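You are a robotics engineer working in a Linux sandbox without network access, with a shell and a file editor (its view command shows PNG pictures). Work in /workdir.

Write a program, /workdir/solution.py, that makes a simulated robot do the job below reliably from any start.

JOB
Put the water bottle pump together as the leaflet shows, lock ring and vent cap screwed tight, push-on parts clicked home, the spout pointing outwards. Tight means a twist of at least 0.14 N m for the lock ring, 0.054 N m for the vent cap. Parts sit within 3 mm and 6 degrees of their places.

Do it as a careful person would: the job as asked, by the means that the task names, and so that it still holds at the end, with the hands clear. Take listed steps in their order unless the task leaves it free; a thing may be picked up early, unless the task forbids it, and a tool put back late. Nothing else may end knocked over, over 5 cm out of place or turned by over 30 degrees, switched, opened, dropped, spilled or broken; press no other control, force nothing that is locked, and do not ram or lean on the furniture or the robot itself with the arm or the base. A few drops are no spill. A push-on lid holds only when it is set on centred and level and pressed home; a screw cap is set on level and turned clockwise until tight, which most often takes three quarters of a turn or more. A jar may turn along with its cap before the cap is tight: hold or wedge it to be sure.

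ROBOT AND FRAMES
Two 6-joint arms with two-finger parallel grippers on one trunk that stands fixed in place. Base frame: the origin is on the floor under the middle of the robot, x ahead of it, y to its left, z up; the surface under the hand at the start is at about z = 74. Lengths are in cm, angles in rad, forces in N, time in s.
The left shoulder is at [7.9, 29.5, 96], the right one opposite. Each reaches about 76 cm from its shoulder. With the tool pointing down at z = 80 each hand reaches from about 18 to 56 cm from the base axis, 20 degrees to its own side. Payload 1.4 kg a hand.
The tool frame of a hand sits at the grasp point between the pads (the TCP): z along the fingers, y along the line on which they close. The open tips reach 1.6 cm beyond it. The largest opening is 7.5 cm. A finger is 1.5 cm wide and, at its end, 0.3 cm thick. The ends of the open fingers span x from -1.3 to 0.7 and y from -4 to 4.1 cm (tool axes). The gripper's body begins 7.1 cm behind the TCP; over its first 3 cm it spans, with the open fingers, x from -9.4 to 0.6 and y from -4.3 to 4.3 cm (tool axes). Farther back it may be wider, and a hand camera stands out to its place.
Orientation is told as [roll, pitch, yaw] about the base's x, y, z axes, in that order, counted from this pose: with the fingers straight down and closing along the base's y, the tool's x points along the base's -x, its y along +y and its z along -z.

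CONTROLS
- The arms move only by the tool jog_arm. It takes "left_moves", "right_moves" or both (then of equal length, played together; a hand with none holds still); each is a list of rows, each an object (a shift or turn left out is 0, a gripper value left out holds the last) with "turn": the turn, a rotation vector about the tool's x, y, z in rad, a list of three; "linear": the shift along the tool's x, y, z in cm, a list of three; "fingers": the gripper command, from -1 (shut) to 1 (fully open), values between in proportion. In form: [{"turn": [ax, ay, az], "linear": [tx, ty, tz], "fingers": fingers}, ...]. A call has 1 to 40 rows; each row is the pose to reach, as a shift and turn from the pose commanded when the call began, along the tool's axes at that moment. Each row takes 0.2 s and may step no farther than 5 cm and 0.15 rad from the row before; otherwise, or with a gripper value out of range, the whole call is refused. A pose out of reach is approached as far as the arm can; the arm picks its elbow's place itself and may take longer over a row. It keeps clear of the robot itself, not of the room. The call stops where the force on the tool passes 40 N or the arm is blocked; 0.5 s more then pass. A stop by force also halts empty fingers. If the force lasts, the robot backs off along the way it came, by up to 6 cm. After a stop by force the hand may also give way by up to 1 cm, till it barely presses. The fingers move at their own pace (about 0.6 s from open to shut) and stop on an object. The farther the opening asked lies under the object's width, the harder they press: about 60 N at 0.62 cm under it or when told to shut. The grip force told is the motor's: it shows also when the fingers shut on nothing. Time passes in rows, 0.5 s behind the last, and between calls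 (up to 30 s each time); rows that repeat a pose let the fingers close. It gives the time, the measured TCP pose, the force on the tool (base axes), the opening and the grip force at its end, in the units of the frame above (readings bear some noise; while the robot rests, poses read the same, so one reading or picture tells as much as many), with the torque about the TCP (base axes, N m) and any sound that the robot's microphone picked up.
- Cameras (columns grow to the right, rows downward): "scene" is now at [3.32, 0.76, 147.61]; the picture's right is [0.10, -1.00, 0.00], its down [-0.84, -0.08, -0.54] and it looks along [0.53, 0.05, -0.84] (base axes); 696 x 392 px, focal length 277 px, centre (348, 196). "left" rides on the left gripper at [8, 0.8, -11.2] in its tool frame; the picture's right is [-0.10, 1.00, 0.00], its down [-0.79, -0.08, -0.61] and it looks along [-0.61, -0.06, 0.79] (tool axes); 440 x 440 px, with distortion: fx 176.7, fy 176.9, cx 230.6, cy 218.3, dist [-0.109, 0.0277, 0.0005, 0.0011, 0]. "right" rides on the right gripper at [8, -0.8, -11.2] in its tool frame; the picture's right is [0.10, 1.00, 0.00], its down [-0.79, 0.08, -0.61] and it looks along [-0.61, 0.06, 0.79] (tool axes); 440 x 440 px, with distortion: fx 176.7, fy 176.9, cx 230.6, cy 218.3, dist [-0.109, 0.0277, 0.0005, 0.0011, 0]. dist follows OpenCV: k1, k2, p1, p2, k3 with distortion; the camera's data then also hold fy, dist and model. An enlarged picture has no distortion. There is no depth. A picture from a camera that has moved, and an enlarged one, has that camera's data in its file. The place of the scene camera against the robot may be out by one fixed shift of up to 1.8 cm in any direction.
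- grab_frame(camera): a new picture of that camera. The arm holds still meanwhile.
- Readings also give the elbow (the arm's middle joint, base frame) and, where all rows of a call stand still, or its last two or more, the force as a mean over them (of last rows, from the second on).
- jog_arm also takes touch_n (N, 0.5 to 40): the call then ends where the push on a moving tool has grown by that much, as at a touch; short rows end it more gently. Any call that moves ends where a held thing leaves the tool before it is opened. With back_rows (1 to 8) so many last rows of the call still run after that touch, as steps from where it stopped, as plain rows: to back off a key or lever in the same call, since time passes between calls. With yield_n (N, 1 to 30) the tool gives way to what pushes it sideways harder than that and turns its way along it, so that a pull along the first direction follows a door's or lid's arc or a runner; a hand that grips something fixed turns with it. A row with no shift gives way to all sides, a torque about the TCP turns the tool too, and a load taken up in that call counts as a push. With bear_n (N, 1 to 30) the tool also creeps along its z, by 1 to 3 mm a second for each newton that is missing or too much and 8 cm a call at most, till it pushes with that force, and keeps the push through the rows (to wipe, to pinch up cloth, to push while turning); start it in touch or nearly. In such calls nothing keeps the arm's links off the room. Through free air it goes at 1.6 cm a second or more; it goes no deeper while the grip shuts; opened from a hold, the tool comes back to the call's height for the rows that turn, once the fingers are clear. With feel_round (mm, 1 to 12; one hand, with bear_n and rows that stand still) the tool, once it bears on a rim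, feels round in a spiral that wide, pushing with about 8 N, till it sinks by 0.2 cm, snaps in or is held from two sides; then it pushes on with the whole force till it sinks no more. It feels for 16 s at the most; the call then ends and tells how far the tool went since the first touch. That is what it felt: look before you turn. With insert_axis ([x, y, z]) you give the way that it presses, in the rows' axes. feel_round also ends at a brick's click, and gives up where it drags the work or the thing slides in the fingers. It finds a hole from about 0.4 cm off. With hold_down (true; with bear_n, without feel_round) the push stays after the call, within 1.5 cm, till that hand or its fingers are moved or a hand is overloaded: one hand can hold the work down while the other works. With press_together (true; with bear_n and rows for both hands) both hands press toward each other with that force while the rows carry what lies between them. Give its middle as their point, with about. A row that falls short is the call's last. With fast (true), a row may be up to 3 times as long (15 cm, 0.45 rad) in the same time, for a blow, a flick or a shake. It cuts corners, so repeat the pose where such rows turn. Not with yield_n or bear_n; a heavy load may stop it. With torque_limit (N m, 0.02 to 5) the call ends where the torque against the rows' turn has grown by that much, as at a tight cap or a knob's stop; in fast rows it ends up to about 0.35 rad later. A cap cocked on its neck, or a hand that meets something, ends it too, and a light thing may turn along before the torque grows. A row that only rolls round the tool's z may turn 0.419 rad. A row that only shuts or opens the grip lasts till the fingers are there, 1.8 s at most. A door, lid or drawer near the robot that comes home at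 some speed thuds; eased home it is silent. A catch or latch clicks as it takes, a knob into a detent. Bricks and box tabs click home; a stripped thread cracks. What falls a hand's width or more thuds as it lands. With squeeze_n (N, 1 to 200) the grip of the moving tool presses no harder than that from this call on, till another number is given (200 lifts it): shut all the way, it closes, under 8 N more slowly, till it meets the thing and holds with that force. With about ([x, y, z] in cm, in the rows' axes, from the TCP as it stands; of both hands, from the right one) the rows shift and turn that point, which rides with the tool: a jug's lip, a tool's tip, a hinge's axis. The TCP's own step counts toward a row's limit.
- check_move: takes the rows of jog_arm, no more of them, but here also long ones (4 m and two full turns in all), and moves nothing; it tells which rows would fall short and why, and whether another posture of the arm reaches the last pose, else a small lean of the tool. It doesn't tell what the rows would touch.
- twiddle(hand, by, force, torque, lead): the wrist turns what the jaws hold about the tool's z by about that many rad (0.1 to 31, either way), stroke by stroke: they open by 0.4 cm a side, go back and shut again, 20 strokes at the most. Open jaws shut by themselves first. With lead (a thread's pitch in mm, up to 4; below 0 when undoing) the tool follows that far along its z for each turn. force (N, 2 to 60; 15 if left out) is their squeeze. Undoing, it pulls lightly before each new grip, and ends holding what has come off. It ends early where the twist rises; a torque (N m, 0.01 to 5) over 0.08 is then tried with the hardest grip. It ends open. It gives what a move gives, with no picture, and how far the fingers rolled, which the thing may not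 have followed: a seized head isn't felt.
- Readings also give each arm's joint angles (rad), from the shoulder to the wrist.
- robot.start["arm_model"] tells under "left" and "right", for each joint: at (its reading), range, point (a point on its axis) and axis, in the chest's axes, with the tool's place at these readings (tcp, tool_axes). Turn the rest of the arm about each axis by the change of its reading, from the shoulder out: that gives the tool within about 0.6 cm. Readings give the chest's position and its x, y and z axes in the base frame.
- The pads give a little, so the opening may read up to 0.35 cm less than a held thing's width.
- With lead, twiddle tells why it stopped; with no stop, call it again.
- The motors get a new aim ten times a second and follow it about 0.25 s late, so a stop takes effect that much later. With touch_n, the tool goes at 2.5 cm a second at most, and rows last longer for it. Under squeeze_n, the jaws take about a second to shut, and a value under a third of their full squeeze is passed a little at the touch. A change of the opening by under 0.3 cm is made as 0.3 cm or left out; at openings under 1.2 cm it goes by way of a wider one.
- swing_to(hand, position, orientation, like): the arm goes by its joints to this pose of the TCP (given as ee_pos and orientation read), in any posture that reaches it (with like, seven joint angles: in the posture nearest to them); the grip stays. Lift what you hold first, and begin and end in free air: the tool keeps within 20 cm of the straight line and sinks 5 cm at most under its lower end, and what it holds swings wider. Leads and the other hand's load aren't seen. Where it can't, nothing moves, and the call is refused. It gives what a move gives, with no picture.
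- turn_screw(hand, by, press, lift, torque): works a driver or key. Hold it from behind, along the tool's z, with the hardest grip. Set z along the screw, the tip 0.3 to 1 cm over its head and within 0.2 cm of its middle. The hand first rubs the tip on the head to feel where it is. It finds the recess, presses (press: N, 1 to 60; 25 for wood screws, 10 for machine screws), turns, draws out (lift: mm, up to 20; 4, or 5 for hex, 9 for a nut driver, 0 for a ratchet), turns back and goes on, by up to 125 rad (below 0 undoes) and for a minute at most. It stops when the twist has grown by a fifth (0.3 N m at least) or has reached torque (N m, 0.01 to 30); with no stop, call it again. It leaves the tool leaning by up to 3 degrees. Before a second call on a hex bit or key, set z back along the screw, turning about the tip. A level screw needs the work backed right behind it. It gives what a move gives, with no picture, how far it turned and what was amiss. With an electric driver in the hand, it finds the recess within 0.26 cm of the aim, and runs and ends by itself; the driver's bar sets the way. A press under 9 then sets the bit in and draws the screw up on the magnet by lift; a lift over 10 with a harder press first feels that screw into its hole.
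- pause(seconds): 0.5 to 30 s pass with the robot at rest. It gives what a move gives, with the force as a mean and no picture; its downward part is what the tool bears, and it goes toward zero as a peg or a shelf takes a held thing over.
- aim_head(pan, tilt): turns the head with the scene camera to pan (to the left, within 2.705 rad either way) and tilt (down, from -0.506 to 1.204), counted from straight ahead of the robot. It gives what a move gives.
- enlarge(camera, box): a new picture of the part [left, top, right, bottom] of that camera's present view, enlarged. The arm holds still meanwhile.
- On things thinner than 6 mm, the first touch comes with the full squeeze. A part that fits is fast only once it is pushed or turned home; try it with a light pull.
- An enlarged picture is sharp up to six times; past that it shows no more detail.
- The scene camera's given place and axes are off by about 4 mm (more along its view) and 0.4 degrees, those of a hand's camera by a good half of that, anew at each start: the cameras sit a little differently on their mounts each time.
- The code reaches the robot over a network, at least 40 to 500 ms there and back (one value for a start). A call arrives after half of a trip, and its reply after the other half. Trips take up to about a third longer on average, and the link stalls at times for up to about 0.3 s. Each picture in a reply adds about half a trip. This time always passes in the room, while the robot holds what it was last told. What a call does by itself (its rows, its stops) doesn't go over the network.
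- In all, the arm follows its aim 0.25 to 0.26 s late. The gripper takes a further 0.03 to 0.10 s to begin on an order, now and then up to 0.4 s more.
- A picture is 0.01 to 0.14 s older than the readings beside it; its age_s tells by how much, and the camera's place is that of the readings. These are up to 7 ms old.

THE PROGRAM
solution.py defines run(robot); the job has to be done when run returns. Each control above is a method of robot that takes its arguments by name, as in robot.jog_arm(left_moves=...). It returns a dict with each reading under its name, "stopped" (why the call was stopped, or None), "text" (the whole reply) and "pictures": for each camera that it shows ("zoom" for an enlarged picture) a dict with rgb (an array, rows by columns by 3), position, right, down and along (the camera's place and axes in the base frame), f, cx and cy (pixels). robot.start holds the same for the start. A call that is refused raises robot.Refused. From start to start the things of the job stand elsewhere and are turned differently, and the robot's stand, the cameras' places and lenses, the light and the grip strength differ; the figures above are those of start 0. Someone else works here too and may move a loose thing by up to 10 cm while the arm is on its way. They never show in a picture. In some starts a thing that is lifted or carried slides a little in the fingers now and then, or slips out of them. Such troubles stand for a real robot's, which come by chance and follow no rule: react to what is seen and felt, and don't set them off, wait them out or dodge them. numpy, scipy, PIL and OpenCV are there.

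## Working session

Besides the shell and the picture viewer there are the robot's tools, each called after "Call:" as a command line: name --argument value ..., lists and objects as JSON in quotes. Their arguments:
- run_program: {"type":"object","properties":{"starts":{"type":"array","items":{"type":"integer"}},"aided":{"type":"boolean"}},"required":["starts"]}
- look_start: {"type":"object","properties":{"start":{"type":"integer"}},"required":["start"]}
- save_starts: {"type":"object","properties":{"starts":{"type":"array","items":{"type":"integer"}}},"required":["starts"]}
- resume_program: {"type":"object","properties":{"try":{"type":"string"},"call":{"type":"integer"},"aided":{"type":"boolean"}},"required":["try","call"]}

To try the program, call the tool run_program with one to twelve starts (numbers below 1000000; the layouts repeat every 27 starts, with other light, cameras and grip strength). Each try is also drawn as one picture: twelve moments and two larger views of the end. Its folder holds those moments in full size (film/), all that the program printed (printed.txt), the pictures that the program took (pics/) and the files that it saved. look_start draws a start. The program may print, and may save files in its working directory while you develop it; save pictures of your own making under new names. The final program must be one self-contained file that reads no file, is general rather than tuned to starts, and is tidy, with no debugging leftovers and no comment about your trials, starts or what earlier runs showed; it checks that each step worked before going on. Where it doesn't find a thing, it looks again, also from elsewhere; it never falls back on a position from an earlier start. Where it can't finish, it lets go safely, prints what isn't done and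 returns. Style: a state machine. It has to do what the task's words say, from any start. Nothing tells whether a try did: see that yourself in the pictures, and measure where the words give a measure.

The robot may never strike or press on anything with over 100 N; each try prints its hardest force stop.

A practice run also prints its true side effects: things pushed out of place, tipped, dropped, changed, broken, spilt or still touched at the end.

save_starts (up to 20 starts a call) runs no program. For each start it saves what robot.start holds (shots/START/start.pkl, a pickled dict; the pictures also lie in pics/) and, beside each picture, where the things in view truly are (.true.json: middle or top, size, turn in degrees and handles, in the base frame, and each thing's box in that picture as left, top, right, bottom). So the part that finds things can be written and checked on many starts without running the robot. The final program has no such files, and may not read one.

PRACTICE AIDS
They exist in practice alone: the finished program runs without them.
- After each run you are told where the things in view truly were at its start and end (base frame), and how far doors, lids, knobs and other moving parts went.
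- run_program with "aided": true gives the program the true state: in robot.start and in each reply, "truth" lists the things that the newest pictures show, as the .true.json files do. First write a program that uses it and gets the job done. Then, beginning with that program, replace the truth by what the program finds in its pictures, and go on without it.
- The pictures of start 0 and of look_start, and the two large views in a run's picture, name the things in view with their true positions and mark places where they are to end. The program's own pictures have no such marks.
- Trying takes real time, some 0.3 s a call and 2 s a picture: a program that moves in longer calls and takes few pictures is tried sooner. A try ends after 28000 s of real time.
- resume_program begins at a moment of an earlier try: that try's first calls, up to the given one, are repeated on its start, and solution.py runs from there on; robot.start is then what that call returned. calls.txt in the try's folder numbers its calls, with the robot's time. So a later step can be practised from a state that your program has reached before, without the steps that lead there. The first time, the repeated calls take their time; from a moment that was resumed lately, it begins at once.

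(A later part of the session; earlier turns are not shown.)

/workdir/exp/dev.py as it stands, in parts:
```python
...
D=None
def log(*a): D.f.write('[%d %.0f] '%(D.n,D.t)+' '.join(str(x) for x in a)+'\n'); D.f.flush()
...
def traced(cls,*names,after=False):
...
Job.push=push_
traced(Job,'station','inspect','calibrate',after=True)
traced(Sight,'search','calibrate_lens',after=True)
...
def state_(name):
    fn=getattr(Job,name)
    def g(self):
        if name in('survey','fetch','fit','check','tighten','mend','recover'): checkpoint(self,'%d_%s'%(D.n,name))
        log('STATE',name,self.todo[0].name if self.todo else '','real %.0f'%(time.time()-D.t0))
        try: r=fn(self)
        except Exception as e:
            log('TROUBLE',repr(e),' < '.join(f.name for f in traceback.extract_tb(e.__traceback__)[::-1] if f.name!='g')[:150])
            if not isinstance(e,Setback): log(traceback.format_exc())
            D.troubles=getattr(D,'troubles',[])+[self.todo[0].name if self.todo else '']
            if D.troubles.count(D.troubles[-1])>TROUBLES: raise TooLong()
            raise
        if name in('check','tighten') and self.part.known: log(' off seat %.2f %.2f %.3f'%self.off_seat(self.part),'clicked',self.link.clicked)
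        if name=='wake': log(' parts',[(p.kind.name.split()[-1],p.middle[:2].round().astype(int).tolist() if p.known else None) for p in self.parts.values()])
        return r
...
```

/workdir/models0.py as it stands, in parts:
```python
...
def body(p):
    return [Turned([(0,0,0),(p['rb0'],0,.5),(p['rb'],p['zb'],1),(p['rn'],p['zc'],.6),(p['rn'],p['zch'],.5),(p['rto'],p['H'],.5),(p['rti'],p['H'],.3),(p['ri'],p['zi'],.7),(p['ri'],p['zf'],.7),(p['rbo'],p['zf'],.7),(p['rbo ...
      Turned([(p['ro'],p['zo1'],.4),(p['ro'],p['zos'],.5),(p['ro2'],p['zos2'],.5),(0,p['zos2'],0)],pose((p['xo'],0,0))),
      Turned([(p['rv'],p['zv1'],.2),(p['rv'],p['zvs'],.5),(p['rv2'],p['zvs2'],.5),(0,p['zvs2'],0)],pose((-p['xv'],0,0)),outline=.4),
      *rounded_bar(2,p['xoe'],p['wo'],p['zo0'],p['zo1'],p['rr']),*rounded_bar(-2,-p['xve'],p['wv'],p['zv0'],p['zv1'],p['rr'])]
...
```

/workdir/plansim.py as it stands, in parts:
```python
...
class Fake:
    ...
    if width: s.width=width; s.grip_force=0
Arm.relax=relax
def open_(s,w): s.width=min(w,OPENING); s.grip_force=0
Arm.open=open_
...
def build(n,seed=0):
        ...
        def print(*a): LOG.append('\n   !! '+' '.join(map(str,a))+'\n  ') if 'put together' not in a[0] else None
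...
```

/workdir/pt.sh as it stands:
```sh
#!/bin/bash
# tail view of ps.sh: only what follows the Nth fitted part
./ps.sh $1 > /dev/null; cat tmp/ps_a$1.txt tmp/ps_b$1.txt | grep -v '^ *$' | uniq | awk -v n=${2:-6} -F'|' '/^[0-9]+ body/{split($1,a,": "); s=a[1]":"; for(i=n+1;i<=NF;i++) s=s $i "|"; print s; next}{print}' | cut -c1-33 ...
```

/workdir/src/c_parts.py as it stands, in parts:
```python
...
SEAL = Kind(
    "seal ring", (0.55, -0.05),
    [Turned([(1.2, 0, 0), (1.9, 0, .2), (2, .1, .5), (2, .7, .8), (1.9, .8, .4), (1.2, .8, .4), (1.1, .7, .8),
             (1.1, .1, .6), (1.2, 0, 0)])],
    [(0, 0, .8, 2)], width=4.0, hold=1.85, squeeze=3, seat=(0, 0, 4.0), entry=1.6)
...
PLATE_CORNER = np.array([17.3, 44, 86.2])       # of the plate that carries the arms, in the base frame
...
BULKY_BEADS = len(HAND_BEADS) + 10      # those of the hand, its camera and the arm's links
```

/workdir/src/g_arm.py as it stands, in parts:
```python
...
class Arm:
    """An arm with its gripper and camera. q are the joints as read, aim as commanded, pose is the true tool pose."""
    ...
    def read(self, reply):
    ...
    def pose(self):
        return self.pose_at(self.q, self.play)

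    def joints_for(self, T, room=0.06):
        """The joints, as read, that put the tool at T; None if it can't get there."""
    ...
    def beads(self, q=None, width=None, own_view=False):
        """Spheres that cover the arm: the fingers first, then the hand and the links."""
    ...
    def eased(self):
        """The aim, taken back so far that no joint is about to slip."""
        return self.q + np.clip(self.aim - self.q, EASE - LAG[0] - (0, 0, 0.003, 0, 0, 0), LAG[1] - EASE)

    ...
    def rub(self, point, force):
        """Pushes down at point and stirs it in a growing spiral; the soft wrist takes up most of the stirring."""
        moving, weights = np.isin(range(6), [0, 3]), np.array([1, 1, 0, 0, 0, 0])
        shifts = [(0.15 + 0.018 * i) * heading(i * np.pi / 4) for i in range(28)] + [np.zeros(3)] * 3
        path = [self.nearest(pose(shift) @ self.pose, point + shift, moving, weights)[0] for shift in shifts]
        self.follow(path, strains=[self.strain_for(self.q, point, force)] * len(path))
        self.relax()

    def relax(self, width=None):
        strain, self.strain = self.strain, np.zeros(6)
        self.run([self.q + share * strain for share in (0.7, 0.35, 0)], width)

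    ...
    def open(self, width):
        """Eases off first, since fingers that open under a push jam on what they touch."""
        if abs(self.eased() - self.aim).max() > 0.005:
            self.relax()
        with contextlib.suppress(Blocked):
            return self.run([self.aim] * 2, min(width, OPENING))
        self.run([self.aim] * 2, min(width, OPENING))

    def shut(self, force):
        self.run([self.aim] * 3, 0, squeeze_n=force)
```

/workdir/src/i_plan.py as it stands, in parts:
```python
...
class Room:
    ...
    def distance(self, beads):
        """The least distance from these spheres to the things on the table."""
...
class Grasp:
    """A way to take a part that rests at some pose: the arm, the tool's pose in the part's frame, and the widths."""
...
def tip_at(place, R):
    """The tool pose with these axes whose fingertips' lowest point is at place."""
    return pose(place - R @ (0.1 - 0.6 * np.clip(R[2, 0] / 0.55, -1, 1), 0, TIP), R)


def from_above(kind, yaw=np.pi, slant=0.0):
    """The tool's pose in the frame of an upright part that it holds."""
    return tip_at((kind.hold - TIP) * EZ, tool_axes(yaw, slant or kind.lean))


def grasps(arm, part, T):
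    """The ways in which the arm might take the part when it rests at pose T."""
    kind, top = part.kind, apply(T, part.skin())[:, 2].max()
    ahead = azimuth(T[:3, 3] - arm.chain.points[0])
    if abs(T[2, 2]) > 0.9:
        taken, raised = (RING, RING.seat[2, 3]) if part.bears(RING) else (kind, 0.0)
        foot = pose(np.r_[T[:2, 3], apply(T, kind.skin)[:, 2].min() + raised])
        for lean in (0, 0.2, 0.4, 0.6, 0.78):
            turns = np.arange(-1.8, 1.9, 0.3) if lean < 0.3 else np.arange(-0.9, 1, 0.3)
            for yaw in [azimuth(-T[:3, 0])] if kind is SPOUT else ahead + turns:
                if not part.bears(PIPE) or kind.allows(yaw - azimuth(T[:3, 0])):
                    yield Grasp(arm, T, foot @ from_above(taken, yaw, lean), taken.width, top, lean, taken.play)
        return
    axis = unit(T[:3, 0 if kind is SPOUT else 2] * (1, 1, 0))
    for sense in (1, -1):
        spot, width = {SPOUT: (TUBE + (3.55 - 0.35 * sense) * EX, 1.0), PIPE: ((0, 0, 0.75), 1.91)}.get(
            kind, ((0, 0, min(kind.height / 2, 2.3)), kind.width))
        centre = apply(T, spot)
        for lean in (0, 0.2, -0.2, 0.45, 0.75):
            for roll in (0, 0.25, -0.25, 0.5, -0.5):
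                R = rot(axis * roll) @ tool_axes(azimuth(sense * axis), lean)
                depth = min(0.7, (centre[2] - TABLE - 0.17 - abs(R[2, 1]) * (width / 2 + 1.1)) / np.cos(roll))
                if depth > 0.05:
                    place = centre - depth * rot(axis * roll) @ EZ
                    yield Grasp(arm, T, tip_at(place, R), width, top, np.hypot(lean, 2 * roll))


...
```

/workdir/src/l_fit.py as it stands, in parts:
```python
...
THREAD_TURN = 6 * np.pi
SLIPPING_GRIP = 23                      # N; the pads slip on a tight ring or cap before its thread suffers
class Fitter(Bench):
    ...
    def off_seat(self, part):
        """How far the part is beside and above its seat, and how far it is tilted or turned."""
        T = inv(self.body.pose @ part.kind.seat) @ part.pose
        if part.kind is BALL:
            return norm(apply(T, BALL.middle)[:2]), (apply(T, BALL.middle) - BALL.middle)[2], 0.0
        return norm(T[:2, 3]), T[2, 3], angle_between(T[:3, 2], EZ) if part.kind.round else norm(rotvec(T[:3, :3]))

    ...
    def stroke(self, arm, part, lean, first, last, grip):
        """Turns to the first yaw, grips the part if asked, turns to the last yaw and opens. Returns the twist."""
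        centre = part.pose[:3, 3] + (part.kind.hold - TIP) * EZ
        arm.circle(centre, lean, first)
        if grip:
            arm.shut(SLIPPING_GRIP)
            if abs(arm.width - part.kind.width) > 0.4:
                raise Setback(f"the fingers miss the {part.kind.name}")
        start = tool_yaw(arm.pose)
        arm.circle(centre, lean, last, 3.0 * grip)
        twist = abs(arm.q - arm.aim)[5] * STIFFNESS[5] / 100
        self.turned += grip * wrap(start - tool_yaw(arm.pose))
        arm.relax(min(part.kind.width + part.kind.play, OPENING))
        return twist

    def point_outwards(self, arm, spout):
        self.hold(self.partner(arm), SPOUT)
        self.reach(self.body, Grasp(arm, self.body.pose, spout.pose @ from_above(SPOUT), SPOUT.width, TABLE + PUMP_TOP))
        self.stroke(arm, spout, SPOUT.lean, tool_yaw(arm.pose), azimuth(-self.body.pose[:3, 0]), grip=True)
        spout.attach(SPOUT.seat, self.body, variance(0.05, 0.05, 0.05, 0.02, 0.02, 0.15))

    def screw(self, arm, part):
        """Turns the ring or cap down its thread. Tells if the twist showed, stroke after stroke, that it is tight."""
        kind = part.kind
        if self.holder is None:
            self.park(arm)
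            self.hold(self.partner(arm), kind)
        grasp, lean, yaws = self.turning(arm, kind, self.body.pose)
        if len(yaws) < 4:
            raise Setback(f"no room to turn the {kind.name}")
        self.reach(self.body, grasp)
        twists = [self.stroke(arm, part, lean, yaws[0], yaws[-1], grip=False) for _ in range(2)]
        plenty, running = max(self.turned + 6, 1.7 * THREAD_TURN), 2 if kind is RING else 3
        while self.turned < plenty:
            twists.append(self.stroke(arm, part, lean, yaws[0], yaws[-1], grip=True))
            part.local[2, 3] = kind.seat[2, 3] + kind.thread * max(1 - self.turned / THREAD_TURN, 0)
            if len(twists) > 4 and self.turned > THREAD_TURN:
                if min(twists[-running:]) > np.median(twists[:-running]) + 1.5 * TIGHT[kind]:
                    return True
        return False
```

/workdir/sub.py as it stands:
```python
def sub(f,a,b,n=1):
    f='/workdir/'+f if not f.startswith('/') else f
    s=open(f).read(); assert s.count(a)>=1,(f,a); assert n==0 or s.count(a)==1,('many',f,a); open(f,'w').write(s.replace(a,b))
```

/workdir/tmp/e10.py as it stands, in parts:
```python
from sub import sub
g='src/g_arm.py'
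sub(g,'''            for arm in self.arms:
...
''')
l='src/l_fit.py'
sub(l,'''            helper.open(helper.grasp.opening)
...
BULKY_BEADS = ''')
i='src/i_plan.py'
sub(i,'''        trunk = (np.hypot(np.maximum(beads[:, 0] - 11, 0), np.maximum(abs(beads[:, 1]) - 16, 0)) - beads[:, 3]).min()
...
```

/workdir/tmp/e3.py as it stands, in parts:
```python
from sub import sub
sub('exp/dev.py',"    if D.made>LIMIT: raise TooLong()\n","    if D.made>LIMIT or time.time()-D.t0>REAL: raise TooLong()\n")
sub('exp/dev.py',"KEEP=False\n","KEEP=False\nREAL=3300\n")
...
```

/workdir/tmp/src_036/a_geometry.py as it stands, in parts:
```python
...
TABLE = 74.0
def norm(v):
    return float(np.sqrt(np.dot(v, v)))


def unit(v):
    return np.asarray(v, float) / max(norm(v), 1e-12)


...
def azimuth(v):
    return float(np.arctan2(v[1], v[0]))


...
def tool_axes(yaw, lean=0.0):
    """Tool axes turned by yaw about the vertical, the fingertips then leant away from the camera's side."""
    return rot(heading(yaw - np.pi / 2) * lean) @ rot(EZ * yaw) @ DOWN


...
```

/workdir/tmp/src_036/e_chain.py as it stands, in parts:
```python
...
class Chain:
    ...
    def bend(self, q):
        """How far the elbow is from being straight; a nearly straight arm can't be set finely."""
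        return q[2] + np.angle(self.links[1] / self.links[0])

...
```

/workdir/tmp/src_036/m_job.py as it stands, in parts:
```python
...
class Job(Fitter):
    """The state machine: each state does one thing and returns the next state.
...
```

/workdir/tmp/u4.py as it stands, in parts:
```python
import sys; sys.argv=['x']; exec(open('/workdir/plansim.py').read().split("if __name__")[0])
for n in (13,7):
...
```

```bash
cd /workdir; cat > tmp/e11.py <<'E'
from sub import sub
g='src/g_arm.py'
sub(g,'''        if abs(self.eased() - self.aim).max() > 0.005:
            self.relax()
''','''        self.relax()
''')
sub('plansim.py','Arm.relax=relax','Arm.relax=relax\nArm.rub=lambda *a: None')
E
PYTHONPATH=.:$PYTHONPATH python tmp/e11.py; nproc; tail -22 plansim.py; time ./pt.sh 0 0
```

```text
2
        p.rest(pose((*(c-R@k.middle)[:2],TABLE+z),R))
    J.sight.table.account_for(view,[p for p in J.parts.values() if p.parent is None])
    for a in J.arms: follow(a,[a.home],OPENING)
    J.uncalibrated=[]
    return J
def shove(J,p,rng):
    spots,clear=J.free_spots(p); d=np.linalg.norm(spots-p.middle,axis=1); ok=np.flatnonzero((clear>p.kind.radius+1)&(d>6)&(d<10))
    if len(ok): p.rest(pose((spots[rng.choice(ok)]-p.middle)*(1,1,0))@p.pose)
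if __name__=='__main__':
    seed=int(sys.argv[1])
    for n in map(int,sys.argv[2:]):
        LOG.clear(); J=build(n,seed); t=time.process_time(); rng=np.random.default_rng(seed*100+n)
        if seed:
            for k in (BODY,*STEPS):
                if k is not BALL and rng.random()<.3: shove(J,J.parts[k],rng)
        print_=print
        def print(*a): LOG.append('\n   !! '+' '.join(map(str,a))+'\n  ') if 'put together' not in a[0] else None
        PATIENCE=20
        try: J.work(J.survey)
        except Exception: LOG.append(traceback.format_exc())
        del print
        print('%d body(%d,%d) %.0fs %s:'%(n,*build(n).body.pose[:2,3],time.process_time()-t,'DONE' if not J.todo else 'FAIL'),*LOG,flush=True)
0 body(49,1) 15s DONE:0 body(49,1) 15s DONE: seal:L(0.8) ->(38,32,-98) seal:L | ball:L(0.4) | cage:L | body:R(0.4) ->(40,-26,86) bellows:L(0.8) ->(32,-10,33) bellows:R | ring:R span0.8 | cap:R span1.0 | body:R ->(37,-16,-72) pipe:R pipe:L ->(44,0,30) pipe:R | spout:R(0.5) spout:L ->(35,4,-131) spout:R | top:R ||
1 body(45,-16) 17s DONE:1 body(45,-16) 17s DONE: seal:L(0.6) ->(36,2,80) seal:R | ball:R(0.8) | cage:R | body:R ->(46,-18,95) bellows:L ->(38,6,-43) bellows:R | ring:L(0.4) ->(36,2,87) ring:R span0.8 | cap:R(0.4) ->(38,-36,118) cap:R span0.9 | body:R ->(42,-18,-70) pipe:L pipe:R | spout:L(0.2) spout:R | top:R(0.4) ->(40,-36,34) 
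2 body(59,0) 24s DONE:2 body(59,0) 24s DONE: body:R(0.6) ->(40,-28,86) seal:L(0.4) ->(40,-6,-175) seal:R | ball:L ->(40,-6,-22) ball:R | cage:L ->(40,-4,-97) cage:R | bellows:L ->(40,-4,151) bellows:R | ring:L(0.6) ->(40,-6,-41) ring:R span0.9 | cap:R span1.1 | body:R ->(42,3,43) pipe:R(0.2) pipe:L | spout:L spout:R ->(39,-8,131
3 body(57,-11) 18s DONE:3 body(57,-11) 18s DONE: body:R(0.8) ->(48,18,-96) seal:L | ball:L(0.2) | cage:L | bellows:L(0.2) | ring:L span0.8 | cap:R ->(36,2,63) cap:L span1.0 | body:L ->(40,-4,-45) pipe:R(0.5) pipe:L ->(36,8,12) pipe:R | spout:R(0.7) spout:L ->(38,8,-168) spout:R | top:L(0.8) ->(48,-22,-21) top:R ||
4 body(49,1) 19s DONE:4 body(49,1) 19s DONE: seal:L | body:R(0.4) ->(37,-24,86) ball:L ->(38,-4,-55) ball:R | cage:L(0.4) ->(38,-4,28) cage:R | bellows:L ->(38,-4,124) bellows:R | ring:L(0.4) ->(38,-4,-117) ring:R span0.8 | cap:R span1.0 | body:R ->(38,-4,-46) pipe:L ->(39,27,-105) pipe:L pipe:R | spout:R(0.7) spout:L ->(39,8,-1
5 body(42,-12) 25s DONE:5 body(42,-12) 25s DONE: seal:L ->(36,-4,-39) seal:R | ball:R(0.8) | cage:R(0.8) ->(38,-34,18) cage:R | body:R ->(42,-22,90) bellows:L ->(38,-6,139) bellows:R | ring:L(0.8) ->(38,-6,-156) ring:R span0.8 | cap:L(0.4) ->(38,-4,-23) cap:R span1.0 | body:R ->(39,-12,-51) pipe:L(0.2) pipe:R | spout:L(0.2) spou
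6 body(52,-11) 22s DONE:6 body(52,-11) 22s DONE: seal:L(0.6) ->(38,-10,139) seal:R | ball:L(0.8) | cage:L ->(36,-8,140) cage:R | body:R ->(48,-15,98) bellows:R(0.8) ->(44,-34,-55) bellows:R | ring:R(0.8) ->(40,-34,-118) ring:R span0.8 | cap:L ->(36,8,141) cap:R span0.9 | body:R ->(40,-12,-51) pipe:L(0.7) pipe:R | spout:R(0.8) ->
7 body(39,2) 21s DONE:7 body(39,2) 21s DONE: seal:L | ball:L | cage:L(0.8) ->(42,-20,-30) cage:R(0.2) | body:L ->(46,18,-95) bellows:R ->(36,2,-32) bellows:L | ring:R(0.6) ->(34,0,4) ring:L span0.8 | cap:R(0.8) ->(30,-4,41) cap:L span0.9 | body:L ->(38,2,45) pipe:R pipe:L | spout:R(0.5) spout:L | top:L ||
8 body(39,26) 5s FAIL:8 body(39,26) 5s FAIL: |
   !! fetch: no way to bring the seal ring
   !! Not done: seal ring, valve ball, valve cage, bellows, lock ring, vent cap, riser pipe, spout, press top
9 body(51,-16) 16s DONE:9 body(51,-16) 16s DONE: seal:R(0.2) | ball:R | cage:L(0.6) ->(34,-8,52) cage:R(0.2) | body:R ->(41,-21,90) bellows:R(0.2) | ring:L ->(40,-4,-125) ring:R span0.8 | cap:R span1.0 | body:R ->(42,-8,-46) pipe:R(0.5) pipe:L ->(36,8,-21) pipe:R | spout:R spout:L ->(42,6,-134) spout:R(0.2) | top:R ||
10 body(34,-12) 19s DONE:10 body(34,-12) 19s DONE: seal:L | ball:R(0.6) | cage:L(0.6) ->(32,10,169) cage:R | body:R ->(40,-21,88) bellows:L ->(36,8,-54) bellows:R | ring:R span0.8 | cap:R span0.9 | body:R ->(38,-16,-72) pipe:L(0.5) pipe:R | spout:L(0.2) spout:R | top:R ||
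11 body(34,-19) 19s DONE:11 body(34,-19) 19s DONE: seal:R | ball:R(0.6) | cage:L ->(36,0,-140) cage:R | body:R ->(40,-22,88) bellows:L ->(36,-4,-108) bellows:R | ring:R span0.8 | cap:R span0.9 | body:R ->(40,-12,-51) pipe:L(0.2) pipe:R | spout:L(0.5) spout:R | top:R ||
12 body(37,-14) 25s DONE:12 body(37,-14) 25s DONE: seal:R(0.6) ->(38,-36,-34) seal:R | ball:R(0.8) | cage:L(0.4) ->(36,4,77) cage:R | body:R ->(40,-22,88) bellows:R | ring:L ->(38,-2,-35) ring:R span0.8 | cap:L ->(36,-2,129) cap:R span0.9 | body:R ->(42,-8,-46) pipe:R pipe:L ->(38,6,-36) pipe:R | spout:R(0.8) ->(35,16,-66) spout
13 body(35,4) 1s FAIL:13 body(35,4) 1s FAIL: |
   !! fetch: no way to bring the seal ring
   !! Not done: seal ring, valve ball, valve cage, bellows, lock ring, vent cap, riser pipe, spout, press top
14 body(52,6) 25s DONE:14 body(52,6) 25s DONE: body:R(0.6) ->(40,-22,88) seal:L ->(40,-2,97) seal:R | ball:R(0.8) | cage:R | bellows:L(0.8) ->(34,0,69) bellows:R | ring:R span0.8 | cap:R span0.9 | body:R ->(37,3,46) pipe:L pipe:R ->(30,-4,-21) pipe:L | spout:R ->(34,-20,96) spout:R spout:L | top:L(0.6) ->(38,24,106) top:L ||
15 body(53,1) 17s DONE:15 body(53,1) 17s DONE: body:L(0.4) ->(40,28,-86) seal:R(0.6) ->(48,10,-69) seal:L | ball:L | cage:L | bellows:L(0.4) ->(50,10,-158) bellows:L | ring:L span0.9 | cap:L span1.1 | body:L ->(42,16,69) pipe:R(0.5) pipe:L | spout:R ->(40,-31,-80) spout:R(0.2) spout:L | top:R(0.8) ->(38,-6,-62) top:L ||
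16 body(53,-15) 21s DONE:16 body(53,-15) 21s DONE: seal:R | ball:R(0.4) | cage:R | body:R ->(48,-19,95) bellows:L ->(34,2,-56) bellows:R | ring:R span0.8 | cap:R span1.0 | body:R ->(36,-3,-48) pipe:R pipe:L ->(36,8,-36) pipe:R | spout:R(0.7) spout:L ->(38,8,-168) spout:R | top:R ||
17 body(46,30) 23s DONE:17 body(46,30) 23s DONE: seal:L | ball:L | cage:R(0.6) ->(32,-4,-130) cage:L | body:L ->(40,28,-86) bellows:L | ring:L(0.4) ->(46,12,-132) ring:L span0.9 | cap:L span1.1 | body:L ->(40,-6,-46) pipe:L(0.5) pipe:R | spout:R ->(38,-35,70) spout:R(0.2) spout:L ->(36,6,-168) spout:R | top:R ||
18 body(55,5) 16s DONE:18 body(55,5) 16s DONE: body:L(0.4) ->(38,24,-86) seal:L | ball:L | cage:L(0.8) ->(38,4,-41) cage:L | bellows:L(0.8) ->(52,34,115) bellows:L | ring:R(0.6) ->(48,6,118) ring:L span0.8 | cap:L span1.0 | body:L ->(38,3,46) pipe:R pipe:L | spout:R(0.2) spout:L | top:L ||
19 body(51,0) 33s DONE:19 body(51,0) 33s DONE: body:R(0.4) ->(33,-10,-77) seal:R | ball:L | cage:R | body:R ->(48,-16,98) bellows:L ->(36,6,109) bellows:R | ring:L ->(36,4,-96) ring:R span0.8 | cap:R span0.9 | body:R ->(38,6,48) pipe:R(0.2) pipe:L | spout:R(0.5) ->(33,-16,-52) spout:R(0.2) spout:L | top:L ||
real	3m22.814s
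user	6m24.973s
sys	0m0.433s
```

```bash
cd /workdir; cat src/e_chain.py; cat > tmp/t24.py <<'E'
import sys
sys.argv=['x']; exec(open('/workdir/plansim.py').read().split("if __name__")[0])
J=build(8); p=J.parts[SEAL]
for a in J.arms:
    room=J.room(a,[p],True)
    print(a.side)
    for lean in (0,0.2,0.4,-.2,-.4):
        s=''
        for yaw in np.radians(np.arange(-180,180,15)):
            g=Grasp(a,p.pose,p.pose@from_above(SEAL,yaw-azimuth(p.pose[:3,0]),lean),4,74.8,lean); T=p.pose@g.tool
            q=a.joints_for(T,0.1)
            if q is None: s+='   -  '; continue
            b=a.beads(q,g.opening); f=np.c_[b[:,0],abs(b[:,1]),b[:,2]]
            d=[(np.linalg.norm(np.maximum(f - c, 0), axis=1) - b[:, 3]).min() for c in ((11, 16, np.inf), PLATE_CORNER)]+[room.distance(b)]
            s+='%5.1f%s'%(min(d),'tpo'[np.argmin(d)])
        print('%4.1f'%lean,s)
print('    ',''.join('%5d '%d for d in np.arange(-180,180,15)))
print(room.columns)
J=build(13); p=J.parts[SEAL]; print(p.middle)
for a in J.arms:
    print(a.side,norm((p.middle-a.chain.points[0])[:2]))
    for lean in (0.6,0.78,1.0,1.2,1.4):
        for tipz in (0.1,):
            u=unit((p.middle-a.chain.points[0])*(1,1,0))
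            r=max([r for r in np.arange(50,80,.2) if (q:=a.joints_for(tip_at(np.r_[a.chain.points[0][:2],TABLE+tipz]+r*u,tool_axes(azimuth(u),lean)),.03)) is not None and a.chain.bend(q)>.25])
            T=tip_at(np.r_[a.chain.points[0][:2],TABLE+tipz]+r*u,tool_axes(azimuth(u),lean)); b=a.beads(a.joints_for(T,.03))
            print(lean,round(r,1),'lowest bulky',(b[-BULKY_BEADS:,2]-b[-BULKY_BEADS:,3]).min()-TABLE,'camera',(T@a.mount)[2,3]-TABLE)
E
python tmp/t24.py
```

```text
# ---------------------------------------------------------------- kinematics

REAL_JOINTS = [0, 1, 3, 4, 5, 6]


class Chain:
    """An arm as the robot describes it: a turret, three parallel joints, a wrist and a roll."""

    def __init__(self, start, side):
        model = start["arm_model"][side]
        chest = pose(start["chest position"], np.array(start["chest axes"]).T)
        self.low, self.high = np.array(model["range"])[REAL_JOINTS].T
        self.points = apply(chest, np.array(model["point"])[REAL_JOINTS])
        self.axes = np.array([unit(chest[:3, :3] @ model["axis"][j]) for j in REAL_JOINTS])
        self.tool = chest @ pose(model["tcp"], Rotation.from_matrix(np.array(model["tool_axes"]).T).as_matrix())
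        self.tool, self.points, self.axes = self.unfold(-np.array(model["at"])[REAL_JOINTS])
        self.wrist = self.points[4] + self.axes[4] * ((self.points[5] - self.points[4]) @ self.axes[4])
        self.wrist_in_tool = apply(inv(self.tool), self.wrist)
        self.links = np.diff([complex(p[2], p[0]) for p in (*self.points[1:4], self.wrist)])

    def unfold(self, q):
        """The tool's pose, and a point on each joint's axis with its direction."""
        R, t, points, axes = np.eye(3), np.zeros(3), [], []
        for p, a, angle in zip(self.points, self.axes, q):
            points.append(R @ p + t)
            axes.append(R @ a)
            R = R @ rot(a * angle)
            t = points[-1] - R @ p
        return pose(t, R) @ self.tool, np.array(points), np.array(axes)

    def forward(self, q):
        return self.unfold(q)[0]

    def jacobian(self, q, point):
        """How the joints shift and turn a point that rides with the tool."""
        _, points, axes = self.unfold(q)
        return np.vstack([np.cross(axes, point - points).T, axes.T])

    def inverse(self, T):
        """The joint angles for a tool pose, elbow up and ranges unchecked; None beyond the arm's length."""
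        base, (upper, fore, last) = self.points[0], self.links
        w = apply(T, self.wrist_in_tool) - base
        turret = azimuth(w)
        R = rot(-turret * EZ) @ T[:3, :3]
        pitch = np.arctan2(R[0, 2], R[2, 2])
        bend = np.arccos(np.clip(R[:, 2] @ self.tool[:3, 2], -1, 1))
        roll = rotvec(rot(-bend * self.axes[4]) @ rot(-pitch * EY) @ R @ self.tool[:3, :3].T) @ self.axes[5]
        shoulder = self.points[1] - base
        d = complex(w[2] - shoulder[2], np.hypot(w[0], w[1]) - shoulder[0]) - last * np.exp(1j * pitch)
        c = (abs(d) ** 2 - abs(upper) ** 2 - abs(fore) ** 2) / (2 * abs(upper) * abs(fore))
        if abs(c) > 1:
            return None
        elbow = np.arccos(c) - np.angle(fore / upper)
        lift = np.angle(d / (upper + fore * np.exp(1j * elbow)))
        return np.array([turret * self.axes[0, 2], lift, elbow, wrap(pitch - lift - elbow), bend, roll])

    def bend(self, q):
        """How far the elbow is from being straight; a nearly straight arm can't be set finely."""
        return q[2] + np.angle(self.links[1] / self.links[0])

    def room(self, q):
        """How far the joints are from their ends."""
        return min((q - self.low).min(), (self.high - q).min(), self.bend(q) / 2)
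left
 0.0    -   -3.0p -3.3t -3.3t -2.8t -2.2t -1.6t -1.3t -1.0t -1.0p -1.0p -1.0p -1.0p -1.0p -1.0p -1.0p -1.0p   -     -     -     -     -     -     -  
 0.2    -   -1.6t -1.6t -1.5t -1.5t -1.4t -1.3t -1.2t -1.8p -1.8p -1.8p -1.8p -1.8p -1.8p -1.8p -1.8p   -     -     -     -     -     -     -     -  
 0.4    -   -1.3p -1.3p -1.3p -1.3p -1.2p -0.9p -1.2p -1.8p -1.8p -1.9t -2.1t -1.9t -1.8t -2.3t -2.4t   -     -     -     -     -     -     -     -  
-0.2  -4.2t -4.2t -4.2t -4.0t -3.5t -3.5t -2.7t -1.9t -1.1t -0.3t  0.4t  0.4p  0.4p  0.4p  0.4p  0.2o  0.4p   -     -     -     -     -     -     -  
-0.4  -4.2t -4.2t -4.2t -4.2t -4.2t -3.5t -2.3t -1.4t -0.8t  0.0t  0.6o  1.1o  1.0o  0.7o  0.3o -0.3o  0.2o   -     -     -     -     -     -     -  
right
 0.0  -3.7t   -     -     -     -     -     -     -     -   -1.2t -1.2t -1.2t -1.3t -1.4t -1.6t -1.9t -2.2t -2.7t -3.1t -3.6t -4.0t -4.2t -4.2t -3.8t
 0.2    -     -     -     -     -     -     -     -     -   -2.5t -2.5t -2.5t -2.5t -2.5t -2.6t -2.6t -2.7t -2.8t -2.9t -3.0t -3.0t -3.1t -3.1t -3.2t
 0.4    -     -     -     -     -     -     -     -     -     -   -3.9t -3.3t -3.1t -3.2t -3.2t -3.1t -2.9t -2.6t -2.3t -1.9t -1.5t -1.7t -1.9t -2.0t
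-0.2  -4.2t   -     -     -     -     -     -     -     -    0.1t  0.2t  0.3t  0.3t -0.3t -0.9t -1.5t -2.0t -2.3t -2.8t -3.6t -4.2t -4.2t -4.2t -4.2t
-0.4  -4.2t   -     -     -     -     -     -     -    0.6o  0.4o  0.6o  1.1o  0.5t -0.2t -0.9t -1.8t -2.6t -3.4t -3.8t -3.7t -4.2t -4.2t -4.2t -4.2t
      -180  -165  -150  -135  -120  -105   -90   -75   -60   -45   -30   -15     0    15    30    45    60    75    90   105   120   135   150   165 
[[ 29.15 -46.28   2.87  77.73]
 [ 36.47 -62.29   6.79  82.  ]
 [ 39.41 -43.59   3.15  78.1 ]
 ...
 [ 19.33  14.57   0.2   74.61]
 [ 19.28  14.52   0.2   74.38]
 [ 19.14  14.43   0.2   74.21]]
[75.5  4.1 74.4]
left 74.17152081493273
0.6 63.4 lowest bulky 4.74713146565648 camera 6.546951171301316
0.78 67.6 lowest bulky 2.281695912785324 camera 4.081602413992272
1.0 71.8 lowest bulky -0.8979475872147589 camera 0.9020646248963544
1.2 74.6 lowest bulky -3.8261778333703234 camera -2.026072737967013
1.4 76.0 lowest bulky -6.6696430590846205 camera -4.869450289978133
right 77.43264492447614
0.6 63.4 lowest bulky 4.800385566492409 camera 6.5999564323504245
0.78 67.6 lowest bulky 2.3404654393653317 camera 4.140103683747398
1.0 71.8 lowest bulky -0.8350407057039746 camera 0.9647031551478591
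1.2 74.6 lowest bulky -3.7621460963889746 camera -1.9622908042179716
1.4 76.0 lowest bulky -6.60704089089765 camera -4.807067737154583
```

```bash
cd /workdir; cat > tmp/e12.py <<'E'
from sub import sub
i='src/i_plan.py'
sub(i,'''        for lean in (0, 0.2, 0.4, 0.6, 0.78):
            turns = np.arange(-1.8, 1.9, 0.3) if lean < 0.3 else np.arange(-0.9, 1, 0.3)
''','''        for lean in (0, 0.2, 0.4, 0.6, 0.78, -0.4):
            turns = np.arange(-1.8, 1.9, 0.3) if lean < 0.3 else np.arange(-0.9, 1, 0.3)
''')
sub(i,'''taken.width, top, lean, taken.play)''','''taken.width, top, abs(lean), taken.play)''')
sub(i,'''(0, 0.2, -0.2, 0.45, 0.75)''','''(0, 0.2, -0.2, 0.45, -0.45, 0.75)''')
E
PYTHONPATH=.:$PYTHONPATH python tmp/e12.py; export OMP_NUM_THREADS=1; (python plansim.py 1 8 & python plansim.py 0 8; wait) | uniq | cut -c1-600
```

```text
8 body(39,26) 15s FAIL: seal:L(0.4) ->(48,36,-132) seal:L | ball:L | cage:L | body:L ->(44,20,-92) bellows:L | ring:L(0.8) ->(38,36,9) ring:L span0.8 | cap:L span0.9 | body:L ->(42,8,46) 
   !! fetch: no way to bring the riser pipe
   
   !! fetch: no way to bring the riser pipe
   
   !! fetch: no way to bring the riser pipe
   
   !! fetch: no way to bring the riser pipe
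   
   !! fetch: no way to bring the riser pipe
   
   !! fetch: no way to bring the riser pipe
   
   !! Not done: riser pipe, spout, press top
  
8 body(39,26) 22s DONE: seal:L(0.4) ->(40,8,-173) seal:L | ball:L | cage:L | body:L ->(44,20,-92) bellows:L | ring:L(0.6) ->(38,36,-85) ring:L span0.8 | cap:L span0.9 | body:L ->(42,8,46) pipe:L(0.5) ->(37,25,-109) pipe:L pipe:R ->(26,2,-10) pipe:L | spout:R(0.2) spout:L | top:R(0.4) ->(28,-2,123) top:L |
```

```bash
cd /workdir; cat > tmp/e13.py <<'E'
from sub import sub
l='src/l_fit.py'
sub(l,'''"""Turns to the first yaw, grips the part if asked, turns to the last yaw and opens. Returns the twist."""''','''"""Turns to the first yaw, grips the part with that force, turns to the last yaw and opens. Returns the twist."""''')
sub(l,"arm.shut(SLIPPING_GRIP)","arm.shut(grip)")
sub(l,"last, 3.0 * grip)","last, 3.0 * bool(grip))")
sub(l,"self.turned += grip * wrap","self.turned += bool(grip) * wrap")
sub(l,"azimuth(-self.body.pose[:3, 0]), grip=True)","azimuth(-self.body.pose[:3, 0]), SLIPPING_GRIP)")
sub(l,"yaws[-1], grip=False)","yaws[-1], grip=0)")
sub(l,'''            twists.append(self.stroke(arm, part, lean, yaws[0], yaws[-1], grip=True))
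''','''            firmer = float(np.interp(self.turned - THREAD_TURN, (4, 8), (1, 1.35)))     # if the pads slip too soon
            twists.append(self.stroke(arm, part, lean, yaws[0], yaws[-1], firmer * SLIPPING_GRIP))
''')
sub('exp/dev.py',"traced(Job,'station'","""_rub=Arm.rub
def rub_(self,*a):
    _rub(self,*a); log(' rubbed: beside %.2f above %.2f tilt %.3f'%Job.off_seat(D.job,self.load))
Arm.rub=rub_
traced(Job,'station'""")
sub('exp/dev.py',"    def g(self):\n        if name in('survey'","    def g(self):\n        D.job=self\n        if name in('survey'")
E
PYTHONPATH=.:$PYTHONPATH python tmp/e13.py; ./mk.sh exp/dev.py
```

```text
(no output)
```

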